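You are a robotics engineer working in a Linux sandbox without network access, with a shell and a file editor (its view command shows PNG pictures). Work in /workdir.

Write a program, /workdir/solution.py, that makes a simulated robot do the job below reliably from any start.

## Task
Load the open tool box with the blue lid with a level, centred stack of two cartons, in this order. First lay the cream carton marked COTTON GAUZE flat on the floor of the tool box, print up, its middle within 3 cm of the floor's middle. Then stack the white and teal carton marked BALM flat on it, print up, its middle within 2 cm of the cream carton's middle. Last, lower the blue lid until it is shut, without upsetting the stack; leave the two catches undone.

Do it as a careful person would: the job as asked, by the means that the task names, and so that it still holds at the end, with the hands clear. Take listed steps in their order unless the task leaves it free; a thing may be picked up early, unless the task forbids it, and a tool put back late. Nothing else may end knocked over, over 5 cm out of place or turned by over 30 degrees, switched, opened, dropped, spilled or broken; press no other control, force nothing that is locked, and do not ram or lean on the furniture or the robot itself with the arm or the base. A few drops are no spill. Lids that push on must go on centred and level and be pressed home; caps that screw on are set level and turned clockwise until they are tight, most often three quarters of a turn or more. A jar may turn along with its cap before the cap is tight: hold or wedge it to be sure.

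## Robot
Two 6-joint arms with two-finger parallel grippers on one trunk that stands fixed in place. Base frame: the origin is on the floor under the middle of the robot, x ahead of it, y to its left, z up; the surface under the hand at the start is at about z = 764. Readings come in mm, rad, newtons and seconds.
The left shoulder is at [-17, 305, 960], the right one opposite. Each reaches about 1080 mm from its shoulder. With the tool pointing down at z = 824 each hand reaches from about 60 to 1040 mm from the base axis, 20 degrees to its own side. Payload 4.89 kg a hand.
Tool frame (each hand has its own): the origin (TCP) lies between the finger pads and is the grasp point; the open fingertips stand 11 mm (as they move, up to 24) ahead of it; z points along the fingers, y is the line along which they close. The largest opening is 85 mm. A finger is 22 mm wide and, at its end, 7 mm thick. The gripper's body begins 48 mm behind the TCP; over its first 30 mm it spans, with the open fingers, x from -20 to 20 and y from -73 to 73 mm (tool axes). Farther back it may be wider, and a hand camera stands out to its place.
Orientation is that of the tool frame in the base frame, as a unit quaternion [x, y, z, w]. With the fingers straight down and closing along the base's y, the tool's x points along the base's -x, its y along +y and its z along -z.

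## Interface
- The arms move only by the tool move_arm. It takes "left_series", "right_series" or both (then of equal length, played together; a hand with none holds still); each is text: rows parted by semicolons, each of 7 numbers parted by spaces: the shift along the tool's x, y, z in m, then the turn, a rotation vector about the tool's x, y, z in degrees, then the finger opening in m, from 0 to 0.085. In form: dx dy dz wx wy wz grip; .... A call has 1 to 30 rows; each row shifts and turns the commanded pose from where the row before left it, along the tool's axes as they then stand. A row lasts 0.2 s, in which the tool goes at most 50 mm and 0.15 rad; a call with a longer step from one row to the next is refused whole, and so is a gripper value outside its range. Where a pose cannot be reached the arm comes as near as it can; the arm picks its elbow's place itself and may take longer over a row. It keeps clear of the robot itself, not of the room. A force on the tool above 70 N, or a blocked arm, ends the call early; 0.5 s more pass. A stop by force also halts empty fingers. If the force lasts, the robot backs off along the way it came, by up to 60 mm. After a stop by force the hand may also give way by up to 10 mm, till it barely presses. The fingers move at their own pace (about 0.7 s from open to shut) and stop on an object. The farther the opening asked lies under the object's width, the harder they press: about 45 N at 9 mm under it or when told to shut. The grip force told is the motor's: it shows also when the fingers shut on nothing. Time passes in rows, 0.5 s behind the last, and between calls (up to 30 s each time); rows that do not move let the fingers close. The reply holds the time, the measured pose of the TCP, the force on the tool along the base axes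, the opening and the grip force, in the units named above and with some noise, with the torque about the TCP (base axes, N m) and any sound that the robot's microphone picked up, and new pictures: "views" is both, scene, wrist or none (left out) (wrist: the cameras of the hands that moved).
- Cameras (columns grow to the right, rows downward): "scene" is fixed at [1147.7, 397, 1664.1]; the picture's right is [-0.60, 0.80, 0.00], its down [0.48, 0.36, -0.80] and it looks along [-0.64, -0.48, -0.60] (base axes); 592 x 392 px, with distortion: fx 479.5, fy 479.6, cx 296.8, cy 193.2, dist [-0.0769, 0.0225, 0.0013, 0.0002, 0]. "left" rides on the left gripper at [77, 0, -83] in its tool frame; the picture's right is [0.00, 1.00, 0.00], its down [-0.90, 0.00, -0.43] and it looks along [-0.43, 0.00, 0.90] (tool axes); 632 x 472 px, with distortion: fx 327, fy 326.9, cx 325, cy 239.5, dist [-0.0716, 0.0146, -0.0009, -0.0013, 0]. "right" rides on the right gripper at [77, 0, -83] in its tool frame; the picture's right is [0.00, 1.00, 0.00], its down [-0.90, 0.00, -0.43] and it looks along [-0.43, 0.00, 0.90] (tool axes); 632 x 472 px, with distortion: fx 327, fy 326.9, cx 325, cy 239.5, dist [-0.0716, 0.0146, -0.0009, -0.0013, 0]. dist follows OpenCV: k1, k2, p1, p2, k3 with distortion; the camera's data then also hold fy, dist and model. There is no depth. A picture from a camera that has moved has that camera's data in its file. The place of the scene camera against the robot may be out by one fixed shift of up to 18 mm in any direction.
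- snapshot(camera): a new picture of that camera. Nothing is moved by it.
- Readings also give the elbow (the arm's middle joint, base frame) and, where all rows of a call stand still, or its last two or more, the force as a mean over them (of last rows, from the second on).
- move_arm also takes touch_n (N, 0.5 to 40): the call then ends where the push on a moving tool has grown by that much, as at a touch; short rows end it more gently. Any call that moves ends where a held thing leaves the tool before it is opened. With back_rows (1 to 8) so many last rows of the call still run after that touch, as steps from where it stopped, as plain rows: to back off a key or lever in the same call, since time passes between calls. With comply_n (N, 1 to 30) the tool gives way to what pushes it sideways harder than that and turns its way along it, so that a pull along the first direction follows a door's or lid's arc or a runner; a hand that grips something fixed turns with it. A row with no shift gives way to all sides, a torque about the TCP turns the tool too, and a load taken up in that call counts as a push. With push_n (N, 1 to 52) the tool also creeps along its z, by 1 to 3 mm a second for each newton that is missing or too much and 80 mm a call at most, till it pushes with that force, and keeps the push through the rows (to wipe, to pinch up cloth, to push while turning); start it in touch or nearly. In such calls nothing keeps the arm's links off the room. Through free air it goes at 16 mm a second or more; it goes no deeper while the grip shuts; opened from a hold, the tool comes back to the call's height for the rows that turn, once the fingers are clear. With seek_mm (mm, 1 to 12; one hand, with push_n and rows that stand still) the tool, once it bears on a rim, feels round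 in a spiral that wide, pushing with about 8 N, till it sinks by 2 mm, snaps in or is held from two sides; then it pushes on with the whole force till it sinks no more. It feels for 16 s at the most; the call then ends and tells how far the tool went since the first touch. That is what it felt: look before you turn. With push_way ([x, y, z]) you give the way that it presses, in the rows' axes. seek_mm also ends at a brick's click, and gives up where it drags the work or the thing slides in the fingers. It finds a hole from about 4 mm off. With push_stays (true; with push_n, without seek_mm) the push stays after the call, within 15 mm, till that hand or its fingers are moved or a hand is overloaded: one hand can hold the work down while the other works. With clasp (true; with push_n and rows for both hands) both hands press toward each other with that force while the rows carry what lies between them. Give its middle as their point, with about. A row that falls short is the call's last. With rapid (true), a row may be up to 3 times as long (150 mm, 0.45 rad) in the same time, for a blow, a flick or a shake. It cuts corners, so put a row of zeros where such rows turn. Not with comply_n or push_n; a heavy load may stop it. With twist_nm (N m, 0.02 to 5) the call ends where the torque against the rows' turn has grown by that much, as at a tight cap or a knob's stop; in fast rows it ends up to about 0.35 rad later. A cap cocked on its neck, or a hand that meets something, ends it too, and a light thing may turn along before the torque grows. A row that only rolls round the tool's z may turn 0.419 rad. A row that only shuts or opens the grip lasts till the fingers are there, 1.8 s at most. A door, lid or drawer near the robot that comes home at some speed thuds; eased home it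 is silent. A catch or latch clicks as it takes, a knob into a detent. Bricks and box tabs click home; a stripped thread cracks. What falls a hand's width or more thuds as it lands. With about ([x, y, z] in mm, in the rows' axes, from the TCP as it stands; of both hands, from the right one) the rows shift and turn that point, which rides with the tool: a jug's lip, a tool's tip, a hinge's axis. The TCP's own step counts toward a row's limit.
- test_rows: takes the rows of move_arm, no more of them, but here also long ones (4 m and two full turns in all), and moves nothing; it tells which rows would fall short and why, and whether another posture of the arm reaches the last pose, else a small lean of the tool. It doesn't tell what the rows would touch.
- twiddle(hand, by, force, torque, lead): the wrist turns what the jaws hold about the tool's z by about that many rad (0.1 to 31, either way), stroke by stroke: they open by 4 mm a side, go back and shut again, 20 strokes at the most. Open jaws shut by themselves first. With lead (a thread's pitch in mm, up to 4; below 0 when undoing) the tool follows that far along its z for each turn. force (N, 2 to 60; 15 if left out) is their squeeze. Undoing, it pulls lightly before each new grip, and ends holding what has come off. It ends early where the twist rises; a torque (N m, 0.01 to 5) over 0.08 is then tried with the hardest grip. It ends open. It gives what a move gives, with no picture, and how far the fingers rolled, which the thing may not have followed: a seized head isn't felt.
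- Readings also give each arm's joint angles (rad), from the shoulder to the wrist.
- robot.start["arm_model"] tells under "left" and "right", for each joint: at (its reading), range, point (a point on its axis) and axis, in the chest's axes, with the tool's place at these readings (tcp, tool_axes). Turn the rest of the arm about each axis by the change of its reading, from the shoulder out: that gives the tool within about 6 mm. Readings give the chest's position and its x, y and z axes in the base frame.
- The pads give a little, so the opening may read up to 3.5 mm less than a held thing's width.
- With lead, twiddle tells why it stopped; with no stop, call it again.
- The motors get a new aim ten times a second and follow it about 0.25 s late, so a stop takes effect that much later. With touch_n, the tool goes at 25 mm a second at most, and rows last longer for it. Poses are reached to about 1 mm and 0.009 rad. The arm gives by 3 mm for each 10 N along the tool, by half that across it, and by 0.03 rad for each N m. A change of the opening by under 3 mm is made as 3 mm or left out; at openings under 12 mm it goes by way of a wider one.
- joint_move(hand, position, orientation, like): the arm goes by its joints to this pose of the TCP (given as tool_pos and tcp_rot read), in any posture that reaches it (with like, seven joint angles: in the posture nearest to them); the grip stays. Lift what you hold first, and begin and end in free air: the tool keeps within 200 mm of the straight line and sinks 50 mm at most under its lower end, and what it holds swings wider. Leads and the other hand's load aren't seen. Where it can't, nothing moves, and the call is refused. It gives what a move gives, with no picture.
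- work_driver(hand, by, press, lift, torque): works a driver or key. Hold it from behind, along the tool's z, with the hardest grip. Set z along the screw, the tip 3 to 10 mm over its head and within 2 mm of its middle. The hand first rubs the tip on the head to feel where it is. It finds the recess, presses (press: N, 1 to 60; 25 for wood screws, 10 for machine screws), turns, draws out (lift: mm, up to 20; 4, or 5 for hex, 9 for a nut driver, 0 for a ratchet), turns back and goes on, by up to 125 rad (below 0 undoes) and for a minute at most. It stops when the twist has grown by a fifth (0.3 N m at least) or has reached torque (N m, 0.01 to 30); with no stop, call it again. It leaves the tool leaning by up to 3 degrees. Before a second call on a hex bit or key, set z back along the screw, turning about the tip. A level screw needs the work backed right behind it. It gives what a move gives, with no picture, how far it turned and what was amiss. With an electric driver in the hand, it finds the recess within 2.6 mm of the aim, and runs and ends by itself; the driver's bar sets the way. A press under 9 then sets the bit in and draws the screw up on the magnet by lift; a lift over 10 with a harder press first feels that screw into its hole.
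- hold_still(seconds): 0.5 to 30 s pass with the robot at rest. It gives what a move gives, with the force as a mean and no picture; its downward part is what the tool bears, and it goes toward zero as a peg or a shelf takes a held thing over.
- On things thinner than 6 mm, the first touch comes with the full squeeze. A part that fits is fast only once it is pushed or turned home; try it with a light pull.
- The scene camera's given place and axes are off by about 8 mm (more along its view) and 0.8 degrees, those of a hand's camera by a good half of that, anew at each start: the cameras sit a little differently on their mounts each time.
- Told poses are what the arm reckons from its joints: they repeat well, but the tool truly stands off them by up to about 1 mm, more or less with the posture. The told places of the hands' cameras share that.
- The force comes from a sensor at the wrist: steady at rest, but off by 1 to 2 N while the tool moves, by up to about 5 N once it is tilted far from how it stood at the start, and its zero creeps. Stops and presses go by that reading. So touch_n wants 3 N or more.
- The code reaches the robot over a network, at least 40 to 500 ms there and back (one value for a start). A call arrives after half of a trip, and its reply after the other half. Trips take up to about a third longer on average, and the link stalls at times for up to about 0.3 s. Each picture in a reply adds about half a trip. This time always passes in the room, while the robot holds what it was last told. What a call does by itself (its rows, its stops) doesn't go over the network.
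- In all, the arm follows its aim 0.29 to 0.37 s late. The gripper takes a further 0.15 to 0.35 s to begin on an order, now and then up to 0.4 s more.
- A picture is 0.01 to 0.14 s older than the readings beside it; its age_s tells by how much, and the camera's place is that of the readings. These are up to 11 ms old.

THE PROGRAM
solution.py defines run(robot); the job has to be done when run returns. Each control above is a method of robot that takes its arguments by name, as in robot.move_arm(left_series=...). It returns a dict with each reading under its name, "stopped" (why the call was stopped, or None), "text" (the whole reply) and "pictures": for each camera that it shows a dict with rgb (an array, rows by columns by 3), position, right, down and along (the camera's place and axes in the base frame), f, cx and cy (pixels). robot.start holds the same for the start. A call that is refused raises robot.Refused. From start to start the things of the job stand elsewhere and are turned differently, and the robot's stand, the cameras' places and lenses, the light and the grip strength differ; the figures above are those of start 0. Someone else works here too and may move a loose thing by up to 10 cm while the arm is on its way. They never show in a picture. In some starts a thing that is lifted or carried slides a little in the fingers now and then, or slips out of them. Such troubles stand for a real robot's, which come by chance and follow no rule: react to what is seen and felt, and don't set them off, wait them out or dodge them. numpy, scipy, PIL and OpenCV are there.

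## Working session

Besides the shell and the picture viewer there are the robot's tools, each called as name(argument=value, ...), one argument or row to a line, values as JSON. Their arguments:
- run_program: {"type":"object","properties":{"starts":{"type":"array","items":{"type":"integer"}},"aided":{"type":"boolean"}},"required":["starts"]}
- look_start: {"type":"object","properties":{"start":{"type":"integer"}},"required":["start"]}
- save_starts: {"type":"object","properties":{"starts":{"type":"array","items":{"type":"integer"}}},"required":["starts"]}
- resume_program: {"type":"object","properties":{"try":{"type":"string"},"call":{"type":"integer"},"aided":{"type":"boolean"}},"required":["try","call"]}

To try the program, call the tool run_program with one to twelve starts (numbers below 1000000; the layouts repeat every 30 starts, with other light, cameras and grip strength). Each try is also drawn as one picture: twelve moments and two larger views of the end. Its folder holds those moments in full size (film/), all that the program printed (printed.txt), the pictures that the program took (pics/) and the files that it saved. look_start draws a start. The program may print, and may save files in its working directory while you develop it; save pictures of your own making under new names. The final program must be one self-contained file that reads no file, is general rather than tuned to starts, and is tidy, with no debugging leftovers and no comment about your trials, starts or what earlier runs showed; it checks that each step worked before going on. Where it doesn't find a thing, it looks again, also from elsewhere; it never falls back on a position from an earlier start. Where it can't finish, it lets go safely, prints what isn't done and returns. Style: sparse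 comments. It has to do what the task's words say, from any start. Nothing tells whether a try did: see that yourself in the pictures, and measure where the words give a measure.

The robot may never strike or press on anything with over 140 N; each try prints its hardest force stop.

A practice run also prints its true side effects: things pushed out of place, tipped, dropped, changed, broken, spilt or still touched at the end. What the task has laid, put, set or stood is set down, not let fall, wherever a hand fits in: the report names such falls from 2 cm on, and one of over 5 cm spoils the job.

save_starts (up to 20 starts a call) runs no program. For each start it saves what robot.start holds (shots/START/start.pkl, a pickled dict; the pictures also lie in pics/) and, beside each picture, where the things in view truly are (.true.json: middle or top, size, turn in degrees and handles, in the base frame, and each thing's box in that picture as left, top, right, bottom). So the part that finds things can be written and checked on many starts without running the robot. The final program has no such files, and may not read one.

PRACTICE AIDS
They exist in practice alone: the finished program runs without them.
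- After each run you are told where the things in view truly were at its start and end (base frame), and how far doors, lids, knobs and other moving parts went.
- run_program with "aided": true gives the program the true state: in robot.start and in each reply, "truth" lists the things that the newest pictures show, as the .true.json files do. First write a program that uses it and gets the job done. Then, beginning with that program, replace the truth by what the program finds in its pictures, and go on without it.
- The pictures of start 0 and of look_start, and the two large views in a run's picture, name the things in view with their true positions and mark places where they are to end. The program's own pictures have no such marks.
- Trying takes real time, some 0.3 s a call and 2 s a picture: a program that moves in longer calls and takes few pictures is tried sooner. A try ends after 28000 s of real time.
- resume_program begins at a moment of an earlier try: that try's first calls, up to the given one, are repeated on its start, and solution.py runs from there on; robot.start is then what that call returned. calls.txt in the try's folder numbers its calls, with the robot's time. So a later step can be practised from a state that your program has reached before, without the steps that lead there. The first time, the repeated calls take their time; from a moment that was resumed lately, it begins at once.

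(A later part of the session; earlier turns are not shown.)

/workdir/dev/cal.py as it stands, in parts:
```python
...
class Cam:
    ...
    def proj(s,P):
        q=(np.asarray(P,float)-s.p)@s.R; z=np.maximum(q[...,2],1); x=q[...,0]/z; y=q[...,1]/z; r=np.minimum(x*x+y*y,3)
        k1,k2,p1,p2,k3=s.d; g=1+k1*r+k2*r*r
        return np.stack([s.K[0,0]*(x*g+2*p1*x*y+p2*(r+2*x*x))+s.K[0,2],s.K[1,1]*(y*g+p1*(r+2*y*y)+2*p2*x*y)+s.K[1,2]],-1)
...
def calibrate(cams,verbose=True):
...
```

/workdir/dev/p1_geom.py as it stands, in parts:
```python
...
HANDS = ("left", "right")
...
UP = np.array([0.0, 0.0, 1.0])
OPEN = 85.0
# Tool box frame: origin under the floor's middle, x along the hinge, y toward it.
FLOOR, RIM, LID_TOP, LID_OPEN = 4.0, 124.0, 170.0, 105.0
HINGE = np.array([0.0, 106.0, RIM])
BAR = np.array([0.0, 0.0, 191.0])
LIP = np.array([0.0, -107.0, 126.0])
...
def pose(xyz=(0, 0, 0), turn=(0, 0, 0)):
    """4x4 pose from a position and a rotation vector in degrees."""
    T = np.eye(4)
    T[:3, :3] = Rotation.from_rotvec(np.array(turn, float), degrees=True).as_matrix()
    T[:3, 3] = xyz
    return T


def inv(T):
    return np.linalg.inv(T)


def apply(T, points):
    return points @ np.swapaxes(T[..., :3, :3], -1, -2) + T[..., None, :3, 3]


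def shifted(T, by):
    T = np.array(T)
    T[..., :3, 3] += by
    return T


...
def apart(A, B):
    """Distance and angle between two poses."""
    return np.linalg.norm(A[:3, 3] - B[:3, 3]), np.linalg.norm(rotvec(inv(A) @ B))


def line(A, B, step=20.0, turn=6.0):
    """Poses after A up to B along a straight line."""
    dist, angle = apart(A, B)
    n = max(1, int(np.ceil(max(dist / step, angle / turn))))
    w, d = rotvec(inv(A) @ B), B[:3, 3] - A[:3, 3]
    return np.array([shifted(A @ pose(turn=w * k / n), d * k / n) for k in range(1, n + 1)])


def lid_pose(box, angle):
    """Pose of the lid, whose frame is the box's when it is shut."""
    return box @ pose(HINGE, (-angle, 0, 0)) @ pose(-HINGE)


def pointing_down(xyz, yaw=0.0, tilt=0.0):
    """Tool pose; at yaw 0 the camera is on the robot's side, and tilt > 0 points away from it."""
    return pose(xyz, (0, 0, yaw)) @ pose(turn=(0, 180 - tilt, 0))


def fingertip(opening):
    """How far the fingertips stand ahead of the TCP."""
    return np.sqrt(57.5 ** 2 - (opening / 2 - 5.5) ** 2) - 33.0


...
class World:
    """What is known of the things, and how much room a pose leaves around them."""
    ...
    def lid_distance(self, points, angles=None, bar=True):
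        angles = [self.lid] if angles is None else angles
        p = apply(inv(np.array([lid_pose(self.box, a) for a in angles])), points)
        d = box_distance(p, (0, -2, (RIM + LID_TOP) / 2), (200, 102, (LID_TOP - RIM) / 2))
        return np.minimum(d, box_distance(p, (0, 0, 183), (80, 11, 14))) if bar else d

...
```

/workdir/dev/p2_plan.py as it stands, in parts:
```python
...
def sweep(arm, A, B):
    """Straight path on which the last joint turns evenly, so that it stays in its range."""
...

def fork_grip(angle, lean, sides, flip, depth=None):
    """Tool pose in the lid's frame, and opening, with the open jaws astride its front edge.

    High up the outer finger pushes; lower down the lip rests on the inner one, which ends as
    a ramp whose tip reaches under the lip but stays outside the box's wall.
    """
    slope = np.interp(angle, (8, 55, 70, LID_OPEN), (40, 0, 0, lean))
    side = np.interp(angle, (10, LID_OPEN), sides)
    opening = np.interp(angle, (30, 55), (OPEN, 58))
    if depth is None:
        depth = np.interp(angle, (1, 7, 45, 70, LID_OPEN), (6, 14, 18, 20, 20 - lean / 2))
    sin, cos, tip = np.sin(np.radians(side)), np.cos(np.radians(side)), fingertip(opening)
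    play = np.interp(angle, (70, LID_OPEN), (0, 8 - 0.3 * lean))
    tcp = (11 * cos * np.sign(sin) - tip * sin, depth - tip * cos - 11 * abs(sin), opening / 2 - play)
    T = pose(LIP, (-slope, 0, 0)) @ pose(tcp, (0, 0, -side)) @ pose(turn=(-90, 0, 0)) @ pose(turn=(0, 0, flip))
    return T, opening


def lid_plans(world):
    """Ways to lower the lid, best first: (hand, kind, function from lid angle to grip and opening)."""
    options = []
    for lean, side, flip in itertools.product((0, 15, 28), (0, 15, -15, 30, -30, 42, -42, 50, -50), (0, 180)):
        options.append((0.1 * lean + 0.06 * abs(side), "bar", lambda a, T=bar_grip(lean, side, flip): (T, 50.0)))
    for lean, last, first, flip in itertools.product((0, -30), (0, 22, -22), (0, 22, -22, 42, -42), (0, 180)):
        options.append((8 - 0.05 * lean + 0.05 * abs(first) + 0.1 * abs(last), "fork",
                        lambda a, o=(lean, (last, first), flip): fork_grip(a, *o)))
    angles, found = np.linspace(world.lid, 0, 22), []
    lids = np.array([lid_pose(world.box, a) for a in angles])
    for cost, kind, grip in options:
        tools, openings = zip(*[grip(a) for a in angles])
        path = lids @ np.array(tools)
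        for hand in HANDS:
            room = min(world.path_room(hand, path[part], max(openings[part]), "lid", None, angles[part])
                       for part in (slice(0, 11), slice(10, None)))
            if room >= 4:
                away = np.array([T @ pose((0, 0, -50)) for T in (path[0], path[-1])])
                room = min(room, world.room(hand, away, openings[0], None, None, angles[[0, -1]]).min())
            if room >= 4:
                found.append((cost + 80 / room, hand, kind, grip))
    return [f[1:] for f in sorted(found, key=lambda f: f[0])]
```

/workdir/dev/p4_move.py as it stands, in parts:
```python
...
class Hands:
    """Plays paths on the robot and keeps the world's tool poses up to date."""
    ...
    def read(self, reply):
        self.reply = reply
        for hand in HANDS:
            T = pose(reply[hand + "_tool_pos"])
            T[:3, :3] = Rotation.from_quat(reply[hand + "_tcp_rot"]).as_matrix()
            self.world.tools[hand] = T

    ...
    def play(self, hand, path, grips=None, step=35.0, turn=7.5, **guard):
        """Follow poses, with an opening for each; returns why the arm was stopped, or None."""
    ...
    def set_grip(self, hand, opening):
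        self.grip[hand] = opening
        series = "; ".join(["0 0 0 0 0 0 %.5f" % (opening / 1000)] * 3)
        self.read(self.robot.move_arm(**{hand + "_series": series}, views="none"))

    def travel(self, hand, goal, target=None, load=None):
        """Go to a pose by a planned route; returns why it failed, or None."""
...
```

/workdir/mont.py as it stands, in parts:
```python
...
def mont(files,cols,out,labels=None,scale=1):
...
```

View /workdir/runs/008_start0/film.png

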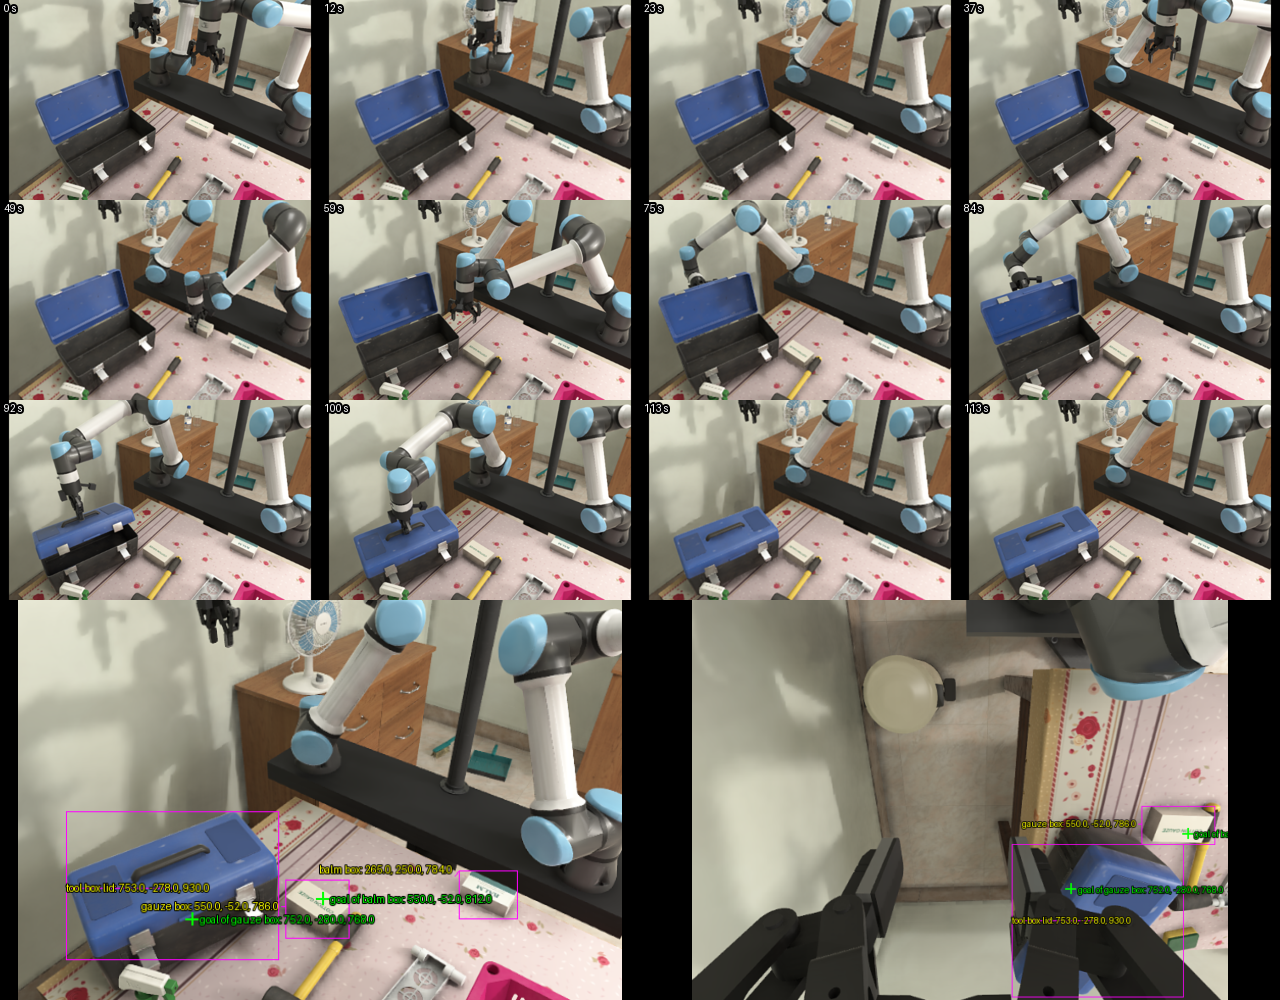

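```bash
cd /workdir; cat runs/008_start0/calls.txt | cut -c1-220; python3 -c "
import pickle
S=pickle.load(open('runs/008_start0/shots.pkl','rb'))
for s in S:
    t=s['truth']; print(s['cam'],s['tag'],t.get('tool box',{}).get('top'),t.get('tool box',{}).get('yaw'),t['gauze box']['centre'],t['balm box']['centre'], s['tools']['left'][:3,3].round())
"
```

```text
1 5.4 s move_arm
2 8.0 s move_arm
3 8.2 s snapshot
4 11.5 s move_arm
5 11.7 s snapshot
6 16.6 s move_arm
7 16.8 s snapshot
8 22.6 s move_arm
9 28.0 s move_arm
10 28.2 s snapshot
11 31.5 s move_arm
12 31.7 s snapshot
13 36.6 s move_arm
14 36.8 s snapshot
15 37.1 s snapshot
16 42.6 s move_arm
17 42.8 s snapshot
18 47.2 s move_arm
19 47.4 s snapshot
20 49.4 s move_arm
21 49.5 s snapshot
22 51.7 s move_arm
23 51.8 s snapshot
24 56.6 s move_arm
25 56.8 s snapshot
26 58.9 s move_arm
27 59.1 s snapshot
28 59.3 s snapshot
29 64.0 s move_arm
30 68.2 s move_arm
31 69.5 s move_arm
32 75.2 s move_arm
33 75.4 s snapshot
34 78.5 s move_arm
35 80.9 s move_arm
36 83.9 s move_arm
37 84.1 s snapshot
38 87.5 s move_arm
39 87.7 s snapshot
40 91.6 s move_arm
41 91.8 s snapshot
42 94.8 s move_arm
43 95.0 s snapshot
44 97.6 s move_arm
45 97.7 s snapshot
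46 100.3 s move_arm
47 100.5 s snapshot
48 102.4 s move_arm
49 102.5 s snapshot
50 104.7 s move_arm
51 106.9 s move_arm
52 107.1 s snapshot
53 113.0 s move_arm
54 113.2 s snapshot
right cal [684.0, -231.0, 768.0] 169.0 [273.0, 6.0, 786.0] [265.0, 250.0, 784.0] [ 300.  561. 1250.]
right cal [684.0, -231.0, 768.0] 169.0 [273.0, 6.0, 786.0] [265.0, 250.0, 784.0] [ 300.  561. 1250.]
right cal [684.0, -231.0, 768.0] 169.0 [273.0, 6.0, 786.0] [265.0, 250.0, 784.0] [ 300.  561. 1250.]
left cal [684.0, -231.0, 768.0] 169.0 [273.0, 6.0, 786.0] [265.0, 250.0, 784.0] [ 418.   39. 1231.]
left cal [684.0, -231.0, 768.0] 169.0 [273.0, 6.0, 786.0] [265.0, 250.0, 784.0] [ 380.  150. 1200.]
left cal [684.0, -231.0, 768.0] 169.0 [273.0, 6.0, 786.0] [265.0, 250.0, 784.0] [ 330.    0. 1200.]
scene survey [684.0, -231.0, 768.0] 169.0 [273.0, 6.0, 786.0] [265.0, 250.0, 784.0] [ 330.    0. 1200.]
left pre gauze carton [684.0, -231.0, 768.0] 169.0 [273.0, 6.0, 786.0] [265.0, 250.0, 784.0] [274.   6. 874.]
left around gauze carton [684.0, -231.0, 768.0] 169.0 [273.0, 6.0, 786.0] [265.0, 250.0, 784.0] [274.   6. 791.]
left gripped gauze carton [684.0, -231.0, 768.0] 169.0 [274.0, 6.0, 787.0] [265.0, 250.0, 784.0] [274.   6. 791.]
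left lifted gauze carton [684.0, -231.0, 768.0] 169.0 [273.0, 6.0, 871.0] [265.0, 250.0, 784.0] [272.   6. 875.]
left over gauze carton [751.0, -280.0, 768.0] 161.0 [548.0, -117.0, 885.0] [265.0, 250.0, 784.0] [ 534. -146.  936.]
left lost [751.0, -280.0, 768.0] 161.0 [550.0, -52.0, 786.0] [265.0, 250.0, 784.0] [ 534. -146.  935.]
scene lost [751.0, -280.0, 768.0] 161.0 [550.0, -52.0, 786.0] [265.0, 250.0, 784.0] [ 534. -146.  935.]
right lid pre [751.0, -280.0, 768.0] 161.0 [550.0, -52.0, 786.0] [265.0, 250.0, 784.0] [ 300.  560. 1249.]
scene lid 85 [754.0, -271.0, 768.0] 161.0 [550.0, -52.0, 786.0] [265.0, 250.0, 784.0] [ 300.  559. 1249.]
scene lid 60 [754.0, -271.0, 768.0] 161.0 [550.0, -52.0, 786.0] [265.0, 250.0, 784.0] [ 300.  560. 1249.]
scene lid 30 [747.0, -290.0, 768.0] 161.0 [550.0, -52.0, 786.0] [265.0, 250.0, 784.0] [ 300.  560. 1249.]
scene lid 8 [749.0, -287.0, 768.0] 161.0 [550.0, -52.0, 786.0] [265.0, 250.0, 784.0] [ 300.  560. 1249.]
scene lid 3 [750.0, -284.0, 768.0] 161.0 [550.0, -52.0, 786.0] [265.0, 250.0, 784.0] [ 300.  560. 1249.]
scene lid 0 [752.0, -282.0, 768.0] 161.0 [550.0, -52.0, 786.0] [265.0, 250.0, 784.0] [ 300.  560. 1249.]
scene lid -1 [752.0, -280.0, 768.0] 161.0 [550.0, -52.0, 786.0] [265.0, 250.0, 784.0] [ 300.  560. 1249.]
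right shut [752.0, -280.0, 768.0] 161.0 [550.0, -52.0, 786.0] [265.0, 250.0, 784.0] [ 300.  560. 1249.]
scene end [752.0, -280.0, 768.0] 161.0 [550.0, -52.0, 786.0] [265.0, 250.0, 784.0] [ 300.  560. 1249.]
```

View /workdir/runs/008_start12/film.png

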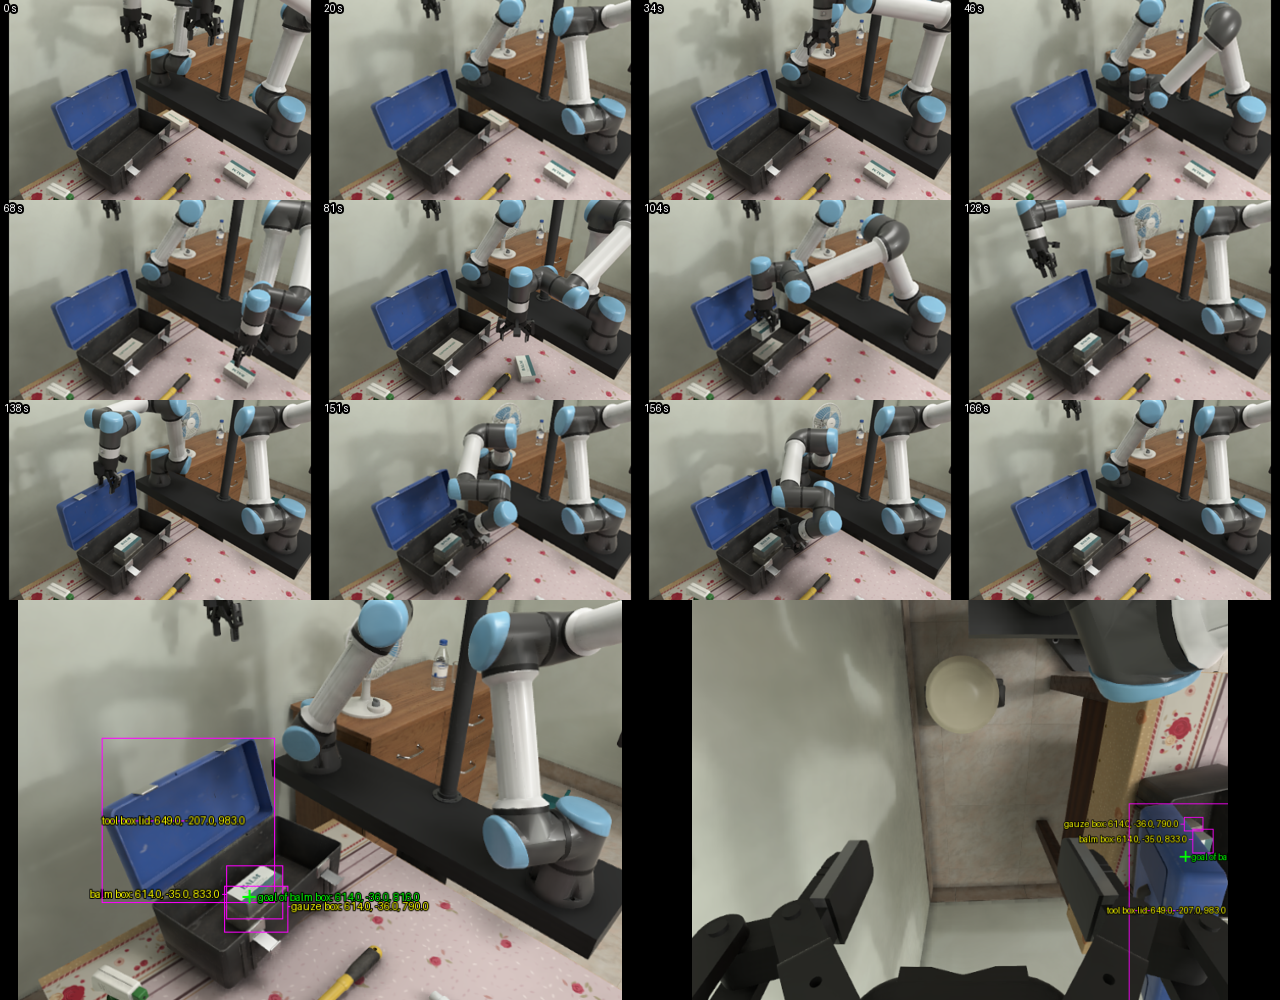

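```bash
cd /workdir; cat runs/008_start12/printed.txt | cut -c1-250 | tail -12; cat mont.py; python3 -c "
import pickle,cv2
from mont import mont
S=pickle.load(open('runs/008_start12/shots.pkl','rb'))
L=[s for s in S if s['tag'] in('around gauze carton','lifted gauze carton','over gauze carton','low gauze carton','placed gauze carton','low balm carton','placed balm carton','lid pre','pre gauze carton')]
mont([s['pic']['rgb'][...,::-1] for s in L],3,'/tmp/m.png',[s['tag'] for s in L],0.75)
"
```

```text
113 placed ([614.0, -35.0, 833.0], -169.0, 0) [614. -35. 832.] 
122 right fork [-90.   0.   0.] 
131 at lid stopped in row 7 (right hand): the force on the tool changed by as much as was asked; the commanded pose now lies on the row's line, as far along as the tool got 
132 85 stopped in row 2 (right hand): the force on the to 105.0 [614. -35. 764.] [-0.5, 1.0, -0.3] 58.3 
135 60 stopped in row 3 (right hand): the force on the to 102.6 [614. -35. 764.] [-0.7, -1.0, 0.1] 58.3 
138 30 stopped in row 2 (right hand): the force on the to 92.5 [614. -35. 764.] [-0.6, -1.6, 1.8] 58.7 
140 8 stopped in row 1 (right hand): the force on the to 105.0 [614. -35. 764.] [-0.1, 0.9, -0.9] 85.3 
151 3 None 105.0 [614. -35. 764.] [-0.9, -0.4, -1.9] 85.3 
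153 0 None 105.0 [614. -35. 764.] [-2.8, 2.6, 0.8] 86.4 
156 -1.5 None 105.0 [614. -35. 764.] [-2.1, 4.2, 1.1] 86.4 
158 off 105.0 
166 end ([614.0, -36.0, 790.0], -169.0, 0) ([614.0, -35.0, 833.0], -169.0, 0) 
import cv2,numpy as np,sys
def mont(files,cols,out,labels=None,scale=1):
    ims=[cv2.imread(f) if isinstance(f,str) else f for f in files]
    ims=[cv2.resize(i,None,fx=scale,fy=scale,interpolation=cv2.INTER_AREA) for i in ims]
    h=max(i.shape[0] for i in ims);w=max(i.shape[1] for i in ims)
    rows=(len(ims)+cols-1)//cols
    M=np.zeros((rows*h,cols*w,3),np.uint8)
    for k,i in enumerate(ims):
        i=i.copy()
        if labels: cv2.putText(i,str(labels[k]),(5,20),0,0.7,(0,255,255),2)
        M[k//cols*h:k//cols*h+i.shape[0],k%cols*w:k%cols*w+i.shape[1]]=i
    cv2.imwrite(out,M)
```

View /tmp/m.png

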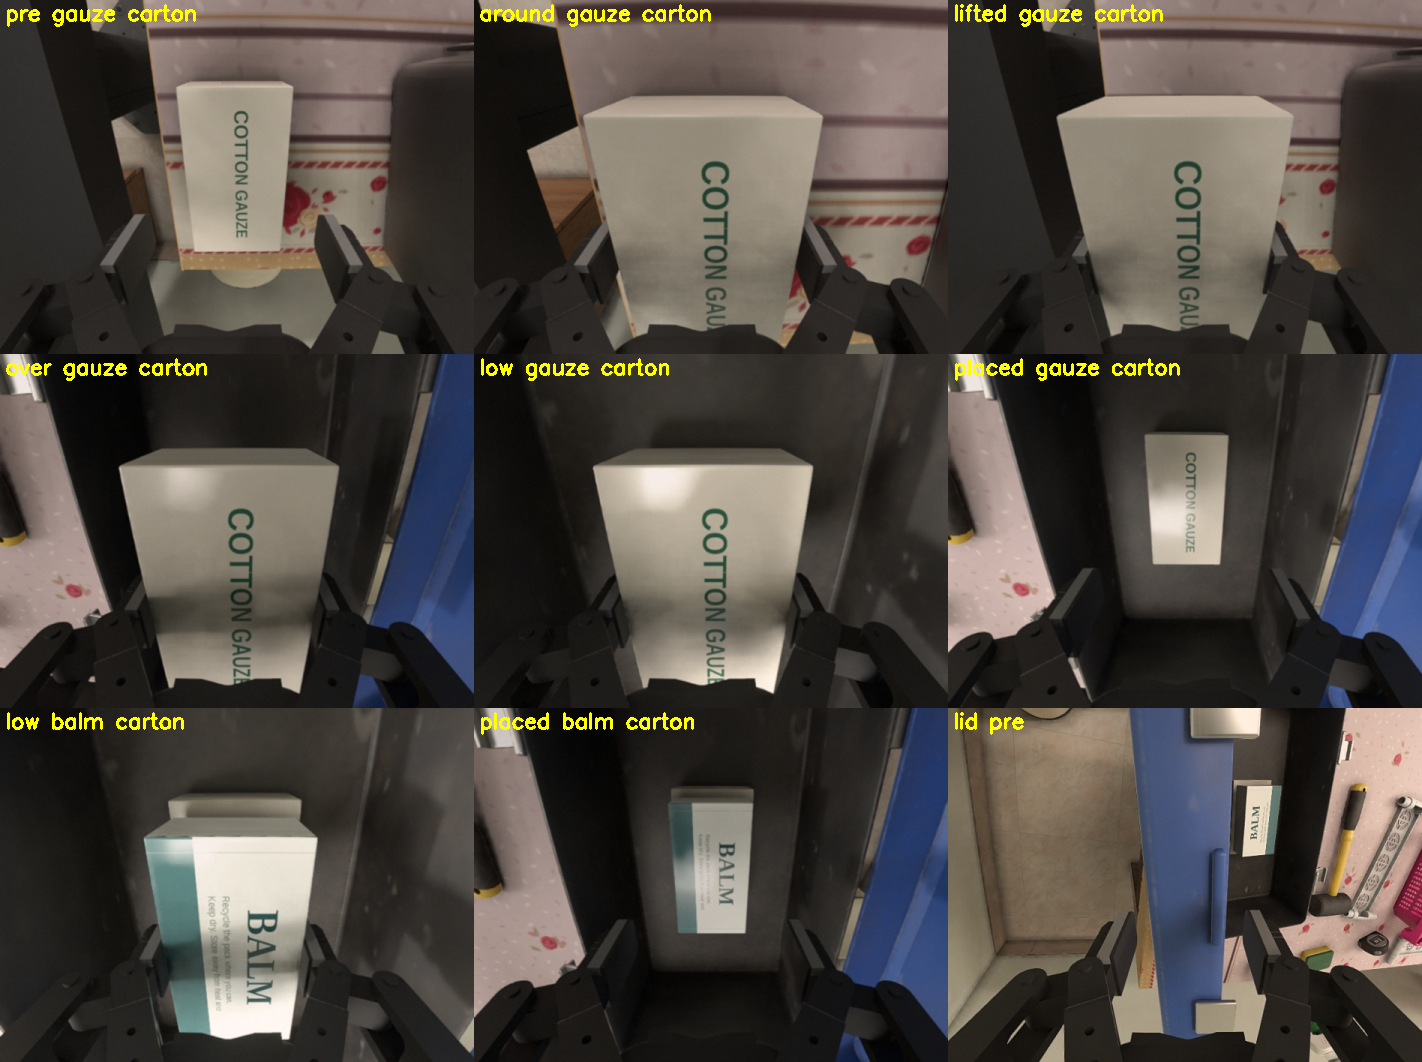

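```bash
cd /workdir; cat > /tmp/o.py <<'E'
import pickle,cv2,sys,numpy as np
sys.path.insert(0,'dev')
exec(open('dev/p1_geom.py').read()); exec(open('dev/p2_plan.py').read())
from cal import Cam,calibrate
S=pickle.load(open('runs/008_start12/shots.pkl','rb'))
C=[Cam(s['pic']) for s in S if s['cam']=='right' and s['tag']=='cal']
v=calibrate(C)
s=[s for s in S if s['tag']=='lid pre'][0]
c=Cam(s['pic'],v[:6])
t=s['truth']['tool box']; print(t, s['truth']['tool box lid'])
box=pose(np.array(t['top'])-[0,0,4],(0,0,t['yaw']))
L=lid_pose(box,105)
im=cv2.resize(c.rgb[...,::-1].copy(),None,fx=2,fy=2)
def ln(a,b,col):
    P=c.proj(apply(L,np.linspace(a,b,20)))*2+.5
    cv2.polylines(im,[P.astype(np.int32)],False,col,1)
for z in(124,170): ln([-200,-100,z],[200,-100,z],(0,255,0))
for z in(125,135): ln([-35,-108,z],[35,-108,z],(0,0,255))
print((inv(L)@s['tools']['right']).round(2), s['opening'])
cv2.imwrite('/tmp/m.png',im)
E
python3 /tmp/o.py; cat runs/008_start12/calls.txt | sed -n 66,76p; ls runs/008_start12 runs/008_start12/film
```

```text
[ 1.86  4.55 -3.44  0.06 -0.12  0.62 -1.66] 611 0.25909348447316916 3.370347595229987
{'name': 'tool box', 'top': [614.0, -35.0, 768.0], 'size': [400.0, 208.0, 123.0], 'yaw': -169.0, 'centre': [614.0, -35.0, 826.0], 'tilt': 0, 'foot_top_z': [764.0, 887.0]} {'name': 'tool box lid', 'centre': [649.0, -206.0, 983.0], 'handles': [[647.0, -199.0, 1093.0]], 'moves': 'turns', 'axis': [0.98, 0.2, 0.0], 'pivot': [635.0, -139.0, 889.0], 'now': 105.0, 'shut_open': [0.0, 105.0]}
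[[ 1.0000e+00  0.0000e+00  1.0000e-02 -3.8000e-01]
 [-1.0000e-02  0.0000e+00  1.0000e+00 -1.5470e+02]
 [ 0.0000e+00 -1.0000e+00  0.0000e+00  1.4803e+02]
 [ 0.0000e+00  0.0000e+00  0.0000e+00  1.0000e+00]] {'left': 78.1, 'right': 58.3}
66 117.2 s move_arm
67 121.3 s move_arm
68 122.3 s move_arm
69 127.9 s move_arm
70 128.0 s snapshot
71 130.6 s move_arm
72 131.9 s move_arm
73 132.0 s snapshot
74 135.2 s move_arm
75 135.3 s snapshot
76 137.9 s move_arm
runs/008_start12:
calls.txt
film
film.png
pics
printed.txt
shots.pkl
solution.py

runs/008_start12/film:
00_0s.png
01_20s.png
02_34s.png
03_46s.png
04_68s.png
05_81s.png
06_104s.png
07_128s.png
08_138s.png
09_151s.png
10_156s.png
11_166s.png
```

View /tmp/m.png

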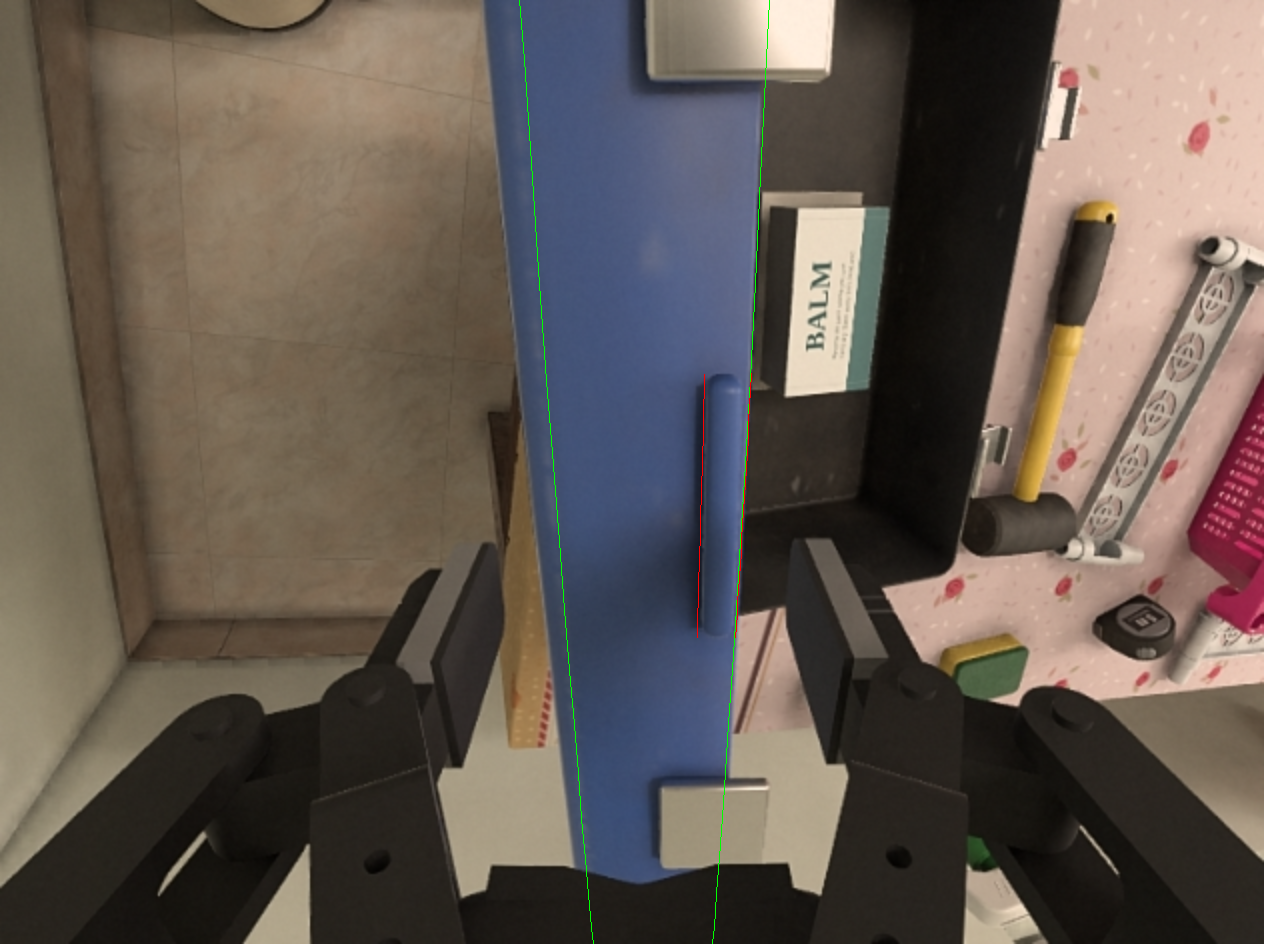

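```bash
cd /workdir; cat > /tmp/o.py <<'E'
import pickle,cv2,sys,numpy as np
sys.path.insert(0,'dev'); sys.path.insert(0,'.')
exec(open('dev/p1_geom.py').read()); exec(open('dev/p2_plan.py').read())
from cal import Cam,calibrate
from mont import mont
out=[];lab=[]
for st in (2,1):
  S=pickle.load(open('runs/008_start%d/shots.pkl'%st,'rb'))
  V={h:calibrate([Cam(s['pic']) for s in S if s['cam']==h and s['tag']=='cal']) for h in HANDS}
  for s in S:
    if s['tag']!='cal' or s['cam']!='right': continue
    c=Cam(s['pic'],V[s['cam']][:6])
    t=s['truth']['tool box']
    box=pose(np.array(t['top'])-[0,0,4],(0,0,t['yaw']))
    L=lid_pose(box,105)
    Y,Z=np.meshgrid(np.arange(-125,125,0.4),np.arange(215,100,-0.4))
    P=apply(L,np.stack([Y*0+198,Y,Z],-1))
    uv=c.proj(P).astype(np.float32)
    im=cv2.remap(c.rgb[...,::-1],uv[...,0],uv[...,1],cv2.INTER_CUBIC)
    for z in(124,170,180,190,200): cv2.line(im,(0,int((215-z)/.4)),(700,int((215-z)/.4)),(0,255,0),1)
    for y in(-100,100): cv2.line(im,(int((y+125)/.4),0),(int((y+125)/.4),400),(0,255,0),1)
    out.append(im); lab.append(str(apply(inv(L),c.p[None]).round()))
mont(out,2,'/tmp/m.png',lab)
E
python3 /tmp/o.py
```

```text
[ 0.64 -3.01 -5.99 -0.2  -0.13  0.31 -0.63] 979 0.333700337958021 1.9401215651195116
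[-3.5   2.    1.98 -0.14  0.21  0.1  -0.02] 941 0.30845937795908185 3.0413822264920896
[ 0.7   0.36 -0.31 -0.02  0.14 -0.27 -0.97] 999 0.34370894385864403 1.638667304825674
[ 1.69 -6.24  0.2   0.01  0.65 -0.07  0.61] 827 0.4017312015784853 9.39980717015601
```

View /tmp/m.png

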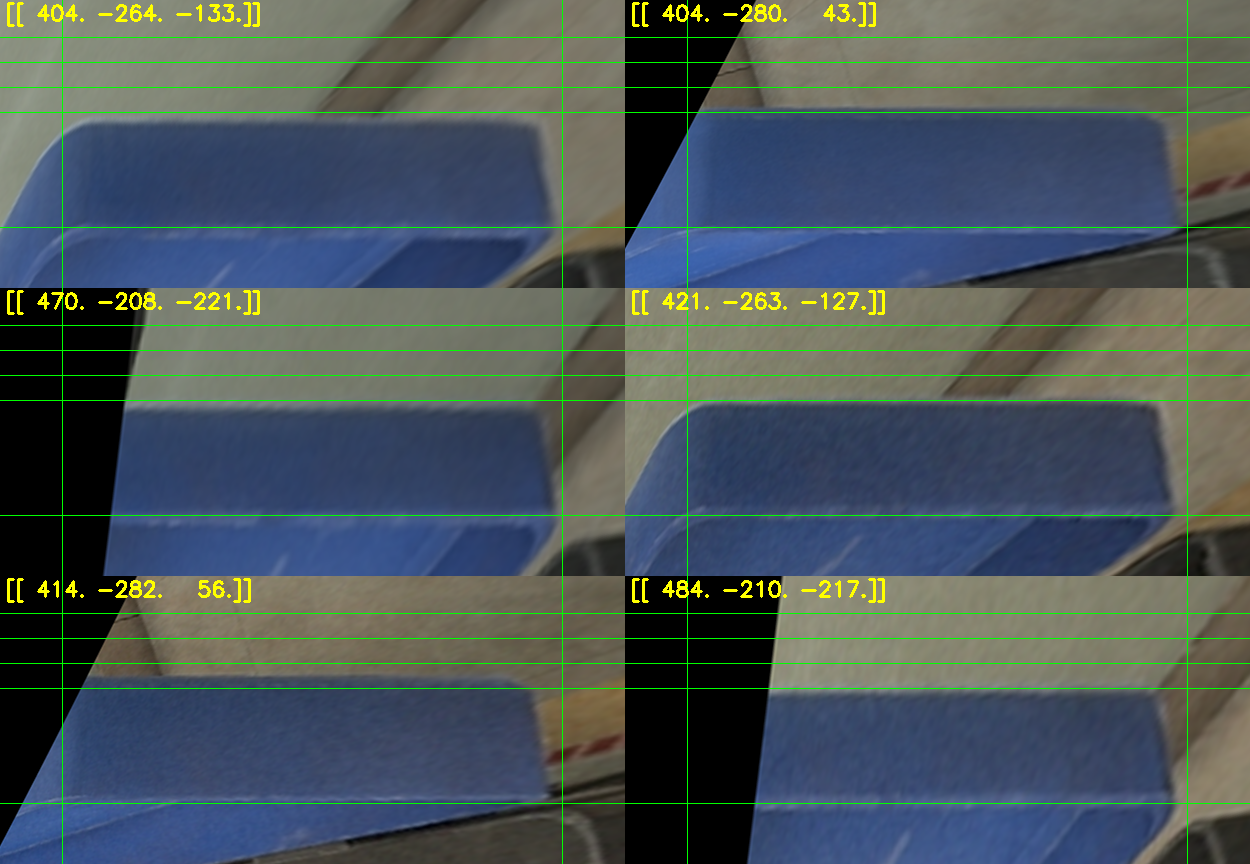

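```bash
cd /workdir; tail -3 runs/008_start1/calls.txt; cat > /tmp/x.py <<'E'

import pickle
def run(robot):
    w=World(); H=Hands(robot,w); h='right'; shots=[]
    box=pose([759,-93,764],(0,0,178))
    H.travel(h,pointing_down([700,-200,1100],0))
    H.set_grip(h,0)
    for x,y in[(0,-45),(0,-75),(0,-88),(0,-95),(0,0),(0,45),(150,0)]:
        P=apply(box,np.array([[x,y,225.+24]]))[0]
        H.play(h,[pointing_down(P,-2)])
        H.play(h,[pointing_down(P-[0,0,20],-2)])
        r=H.play(h,[pointing_down(P-[0,0,65],-2)],step=2,touch_n=3)
        print(x,y,apply(inv(box),w.tools[h][None,:3,3])[0].round(1)-[0,0,fingertip(0)],H.reply[h+'_wrist_force'],bool(r))
        H.play(h,[pointing_down(P,-2)])
    H.set_grip(h,85)
    for P,yaw,tilt in[((500,-100,1100),0,30),((740,100,1080),-90,25),((700,-150,1150),0,0),((500,-90,960),0,70)]:
        H.play(h,sweep(w.arms[h],w.tools[h],pointing_down(P,yaw,tilt)))
        r=robot.snapshot(camera=h); shots.append(dict(cam=h,pic=r['pictures'][h],truth=r['truth']))
    pickle.dump(shots,open('shots.pkl','wb'))
E
cat dev/p1_geom.py dev/p2_plan.py dev/p4_move.py /tmp/x.py > solution.py
```

```text
86 172.7 s snapshot
87 179.7 s move_arm
88 179.8 s snapshot
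```

resume_program(
  try="008_start1",
  call=87,
  aided=true,
)

```text
start 1: the program ran to its end; ended at 259 s after 39 calls; force stops 0; side effects: none; picture: runs/009_start1/film.png
truly, at the start (base frame, mm): gauze box middle [437.0, 80.0, 786.0], turned -90.0 degrees; tool box top [757.0, -94.0, 768.0], turned 178.0 degrees; balm box middle [292.0, 37.0, 784.0], turned -90.0 degrees; tool box lid middle [752.0, -269.0, 983.0], turned to 105.0 degrees (shut 0.0, open 105.0); right tool box catch middle [649.0, 43.0, 855.0], turned to 100.0 degrees (shut 0.0, open 100.0)
truly, at the end (base frame, mm): gauze box middle [759.0, -96.0, 790.0], turned 177.0 degrees; tool box top [759.0, -96.0, 768.0], turned 178.0 degrees; balm box middle [760.0, -96.0, 833.0], turned 178.0 degrees; tool box lid middle [759.0, -93.0, 930.0], turned to -0.0 degrees (shut 0.0, open 105.0); right tool box catch middle [652.0, 43.0, 855.0], turned to 100.0 degrees (shut 0.0, open 100.0); tool box middle [759.0, -96.0, 826.0], turned 178.0 degrees; left tool box catch middle [876.0, 35.0, 855.0], turned to 100.0 degrees (shut 0.0, open 100.0); rubber mallet middle [660.0, 200.0, 793.0], turned 6.0 degrees
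truly, parts that move: tool box lid turns from 0 (shut) to 105 (open) degrees: 105 at the start, -0 to 105 on the way, -0 at the end; right tool box catch turns from 0 (shut) to 100 (open) degrees: 100 at the start, 100 to 100 on the way, 100 at the end; left tool box catch turns from 0 (shut) to 100 (open) degrees: 100 at the start, 100 to 100 on the way, 100 at the end; spray bottle trigger turns from 0 (shut) to 20 (open) degrees: -0 at the start, -0 to -0 on the way, -0 at the end
0 -45 [ -1.         -45.2        178.76364791] [0.2, -0.3, 0.1] True
0 -75 [ -0.3        -75.         178.86364791] [-0.6, -1.0, 1.5] True
0 -88 [ -0.         -87.6        178.76364791] [-0.1, -0.2, 1.2] True
0 -95 [ -0.3        -94.5        178.96364791] [-0.1, -0.7, 0.4] True
0 0 [ -0.3         -0.2        197.56364791] [-0.3, -0.2, 0.9] True
0 45 [  0.3         44.7        178.76364791] [-0.2, 0.0, 0.3] True
150 0 [150.3         -0.3        178.96364791] [0.5, 0.3, 0.6] True
```

```bash
cd /workdir; sed -n 14,22p runs/008_start2/calls.txt; python3 - <<'E'
import re
s=open('dev/p1_geom.py').read()
s=s.replace("4.0, 124.0, 170.0, 105.0","4.0, 124.0, 179.0, 105.0").replace("BAR = np.array([0.0, 0.0, 191.0])","BAR = np.array([0.0, 0.0, 192.0])")
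s=s.replace("(0, 0, 183), (80, 11, 14)","(0, 0, 188), (80, 11, 10)")
open('dev/p1_geom.py','w').write(s)
E
cat > /tmp/x.py <<'E'

def run(robot):
    w=World(); H=Hands(robot,w); h='left'
    def g():
        r=robot.snapshot(camera='scene'); t=[x for x in r['truth'] if x['name']=='gauze box'][0]; return t['centre'],t['yaw'],t['tilt']
    H.play(h,[shifted(w.tools[h],UP*130)])
    for op,n,d in[(30,4,(-40,0)),(30,8,(-40,0)),(0,5,(0,40)),(30,3,(20,-30))]:
        c,yaw,_=g(); H.set_grip(h,op)
        P=np.array([c[0],c[1],809+fingertip(op)])
        T=pointing_down(P,90)
        T=min([pointing_down(P,yaw+a) for a in(90,-90)],key=lambda t:apart(t,w.tools[h])[1])
        H.play(h,[shifted(T,UP*130),shifted(T,UP*12)])
        r=H.play(h,[shifted(T,-UP*10)],step=2,touch_n=3); at=w.tools[h]
        print(bool(r),at[:3,3].round(1),P)
        r=H.play(h,[at,at,at,at,shifted(at,[*d,0])],step=3,push_n=n)
        print(op,n,d,r,w.tools[h][:3,3].round(1),H.reply[h+'_wrist_force'],c,yaw)
        H.play(h,[shifted(w.tools[h],UP*130)]); print('   ->',g())
E
cat dev/p1_geom.py dev/p2_plan.py dev/p4_move.py /tmp/x.py > solution.py
```

```text
14 35.8 s snapshot
15 36.1 s snapshot
16 42.0 s move_arm
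17 42.1 s snapshot
18 45.5 s move_arm
19 45.7 s snapshot
20 47.2 s move_arm
21 51.4 s move_arm
22 55.2 s move_arm
```

resume_program(
  try="008_start2",
  call=19,
  aided=true,
)

```text
start 2: the program ran to its end; ended at 103 s after 29 calls; force stops 0; side effects: none; picture: runs/010_start2/film.png
truly, at the start (base frame, mm): gauze box middle [419.0, -19.0, 786.0], turned -90.0 degrees; tool box top [750.0, -90.0, 768.0], turned 180.0 degrees; balm box middle [339.0, 25.0, 784.0], turned -90.0 degrees; tool box lid middle [750.0, -265.0, 983.0], turned to 105.0 degrees (shut 0.0, open 105.0)
truly, at the end (base frame, mm): gauze box middle [432.0, -43.0, 786.0], turned -89.0 degrees; balm box middle [339.0, 25.0, 784.0], turned -90.0 degrees; tool box lid middle [750.0, -265.0, 983.0], turned to 105.0 degrees (shut 0.0, open 105.0); right tool box catch middle [638.0, 45.0, 855.0], turned to 100.0 degrees (shut 0.0, open 100.0); tool box middle [750.0, -90.0, 825.0], turned 180.0 degrees; rubber mallet middle [660.0, 200.0, 793.0], turned 6.0 degrees
truly, parts that move: tool box lid turns from 0 (shut) to 105 (open) degrees: 105 at the start, 105 to 105 on the way, 105 at the end; right tool box catch turns from 0 (shut) to 100 (open) degrees: 100 at the start, 100 to 100 on the way, 100 at the end; left tool box catch turns from 0 (shut) to 100 (open) degrees: 100 at the start, 100 to 100 on the way, 100 at the end
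True [493.7 -54.9 832.3] [493.         -55.         832.70978752]
30 4 (-40, 0) None [453.6 -55.  832.1] [2.9, 0.0, 5.8] [493.0, -55.0, 786.0] -90.0
   -> ([453.0, -55.0, 786.0], -90.0, 0)
True [453.1 -55.1 832.3] [453.         -55.         832.70978752]
30 8 (-40, 0) None [413.3 -55.2 831.7] [1.7, 1.0, 9.1] [453.0, -55.0, 786.0] -90.0
   -> ([413.0, -55.0, 786.0], -89.0, 0)
True [412.4 -55.5 833.3] [413.         -55.         833.23635209]
0 5 (0, 40) None [412.6 -15.  832.4] [1.8, -1.4, 5.1] [413.0, -55.0, 786.0] -89.0
   -> ([413.0, -14.0, 786.0], -89.0, 0)
True [413.6 -14.4 832.5] [413.         -14.         832.70978752]
30 3 (20, -30) None [433.3 -43.5 832.1] [-0.3, 1.2, 4.4] [413.0, -14.0, 786.0] -89.0
   -> ([432.0, -43.0, 786.0], -89.0, 0)
```

```bash
cd /workdir; cat dev/tl4.py dev/tp.py dev/lay.py; python3 - <<'E'
s=open('dev/p2_plan.py').read()
a=s.index('def fork_grip'); b=s.index('def lid_plans')
s=s[:a]+'''def fork_grip(angle, lean, sides, flip):
    """Tool pose in the lid's frame, and opening, with the open jaws astride its front edge.

    High up the outer finger pushes; lower down the lip rests on the inner one, which ends as
    a ramp whose tip reaches under the lip but stays outside the box's wall.
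    """
    slope = np.interp(angle, (8, 55, 70, LID_OPEN), (40, 0, 0, lean))
    side = np.interp(angle, (10, LID_OPEN), sides)
    _, deep, thick = apply(pose(turn=(min(slope, 0), 0, 0)), np.array([[0, 7, LID_TOP - LIP[2]]]))[0]
    play = np.interp(angle, (70, LID_OPEN), (0, 10))
    opening = np.interp(angle, (30, 55), (OPEN, thick + 7 + 1.2 * play))
    depth = np.interp(angle, (1, 7, 45, 70), (6, 14, 18, deep + 14))
    sin, cos, tip = np.sin(np.radians(side)), np.cos(np.radians(side)), fingertip(opening)
    tcp = (11 * cos * np.sign(sin) - tip * sin, depth - tip * cos - 11 * abs(sin), opening / 2 - play)
    T = pose(LIP, (-slope, 0, 0)) @ pose(tcp, (0, 0, -side)) @ pose(turn=(-90, 0, 0)) @ pose(turn=(0, 0, flip))
    return T, opening


'''+s[b:]
open('dev/p2_plan.py','w').write(s)
E
python3 dev/tl4.py
```

```text
exec(open('dev/tp.py').read().split("if __name__")[0])
for s in range(30):
    w=world(s); w.cartons={}; t=time.time(); P=lid_plans(w)
    print(s,sum(p[1]=='bar' for p in P),sum(p[1]=='fork' for p in P),P[0][:2],P[0][2](105)[0][:3,2].round(2),'%.1f'%(time.time()-t),end=' ;; ' if s%2==0 else '\n')
import sys,time; sys.path.insert(0,'/workdir/dev')
exec(open('dev/p1_geom.py').read()+open('dev/p2_plan.py').read())
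import lay
def world(s):
    st=lay.start(s); b,g,m=lay.truth(s); w=World(); w.box=pose([b[0],b[1],764],(0,0,b[2]))
    w.arms={h:Arm(st,h) for h in HANDS}; w.tools={'left':pointing_down([300,560,1250],0),'right':pointing_down([300,-560,1250],0)}
    w.cartons={GAUZE:pose([g[0],g[1],764+22.5],(0,0,-90)),BALM:pose([m[0],m[1],784],(0,0,-90))}
    return w
def show(w,n,r):
    if r is None: return 'NONE'
    h,G,goal=r
    return '%s tilt %3.0f off %3.0f yaw %4.0f room %2.0f/%2.0f'%(h[0],np.degrees(np.arcsin(-G[2,0])),G[0,3],rotvec(inv(w.box)@goal)[2],w.room(h,(w.cartons[n]@G)[None],release_opening(n),n)[0],w.room(h,(goal@G)[None],release_opening(n),n)[0])
if __name__=='__main__':
  for s in range(30):
    w=world(s); t=time.time()
    goals=[(w.box@pose((0,-d,FLOOR+22.5),(0,0,a)),150,(3 if a%180 else 0)+d*0.5) for a in(0,90,180,270) for d in(0,8)]
    r=next(transfers(w,GAUZE,goals),None); o=show(w,GAUZE,r)
    w.cartons[GAUZE]=r[2] if r else goals[0][0]
    goals=[(w.cartons[GAUZE]@pose((0,0,42.5),(0,0,a)),105,0) for a in(0,180)]
    r=next(transfers(w,BALM,goals),None)
    print(s,o,'|',show(w,BALM,r),'%.1f'%(time.time()-t))
import json,pickle,numpy as np
def truth(s):
    T={}
    for c in ['scene','left','right']:
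        for t in json.load(open(f'/workdir/shots/{s}/pics/000_{c}.true.json'))['things']: T.setdefault(t['name'],{}).update(t)
    l=T['tool box lid']; h=np.array(l['centre'][:2])-l['pivot'][:2]
    if 'top' in T.get('tool box',{}): b=T['tool box']['top'][:2]+[T['tool box']['yaw']]
    else:
        a=np.arctan2(-l['axis'][1],-l['axis'][0]); b=[l['pivot'][0]+106*np.sin(a),l['pivot'][1]-106*np.cos(a),np.degrees(a)]
    return np.array(b,float),T['gauze box']['centre'],T['balm box']['centre']
def start(s): return pickle.load(open(f'/workdir/shots/{s}/start.pkl','rb'))
0 1 7 ('right', 'bar') [ 0.    0.47 -0.88] 0.6 ;; 1 3 0 ('right', 'bar') [ 0.    0.47 -0.88] 0.4
2 3 0 ('right', 'bar') [ 0.    0.47 -0.88] 0.4 ;; 3 4 3 ('right', 'bar') [-0.67  0.35 -0.66] 0.6
4 3 11 ('right', 'bar') [ 0.    0.47 -0.88] 0.8 ;; 5 11 0 ('left', 'bar') [-0.26  0.25 -0.93] 0.5
6 9 7 ('right', 'bar') [-0.67  0.35 -0.66] 0.6 ;; 7 7 2 ('right', 'bar') [-0.67  0.35 -0.66] 0.5
8 3 2 ('right', 'bar') [-0.67  0.35 -0.66] 0.5 ;; 9 2 1 ('right', 'bar') [ 0.    0.47 -0.88] 0.6
10 0 4 ('right', 'fork') [0.37 0.8  0.46] 0.5 ;; 11 3 2 ('right', 'bar') [-0.67  0.35 -0.66] 0.5
12 0 16 ('right', 'fork') [0. 1. 0.] 0.7 ;; 13 3 0 ('right', 'bar') [ 0.    0.47 -0.88] 0.4
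14 0 9 ('right', 'fork') [0. 1. 0.] 0.6 ;; 15 1 10 ('left', 'fork') [-0.67  0.74  0.  ] 0.7Traceback (most recent call last):
  File "/workdir/dev/tl4.py", line 4, in <module>
    print(s,sum(p[1]=='bar' for p in P),sum(p[1]=='fork' for p in P),P[0][:2],P[0][2](105)[0][:3,2].round(2),'%.1f'%(time.time()-t),end=' ;; ' if s%2==0 else '\n')
                                                                     ~^^^
IndexError: list index out of range
```

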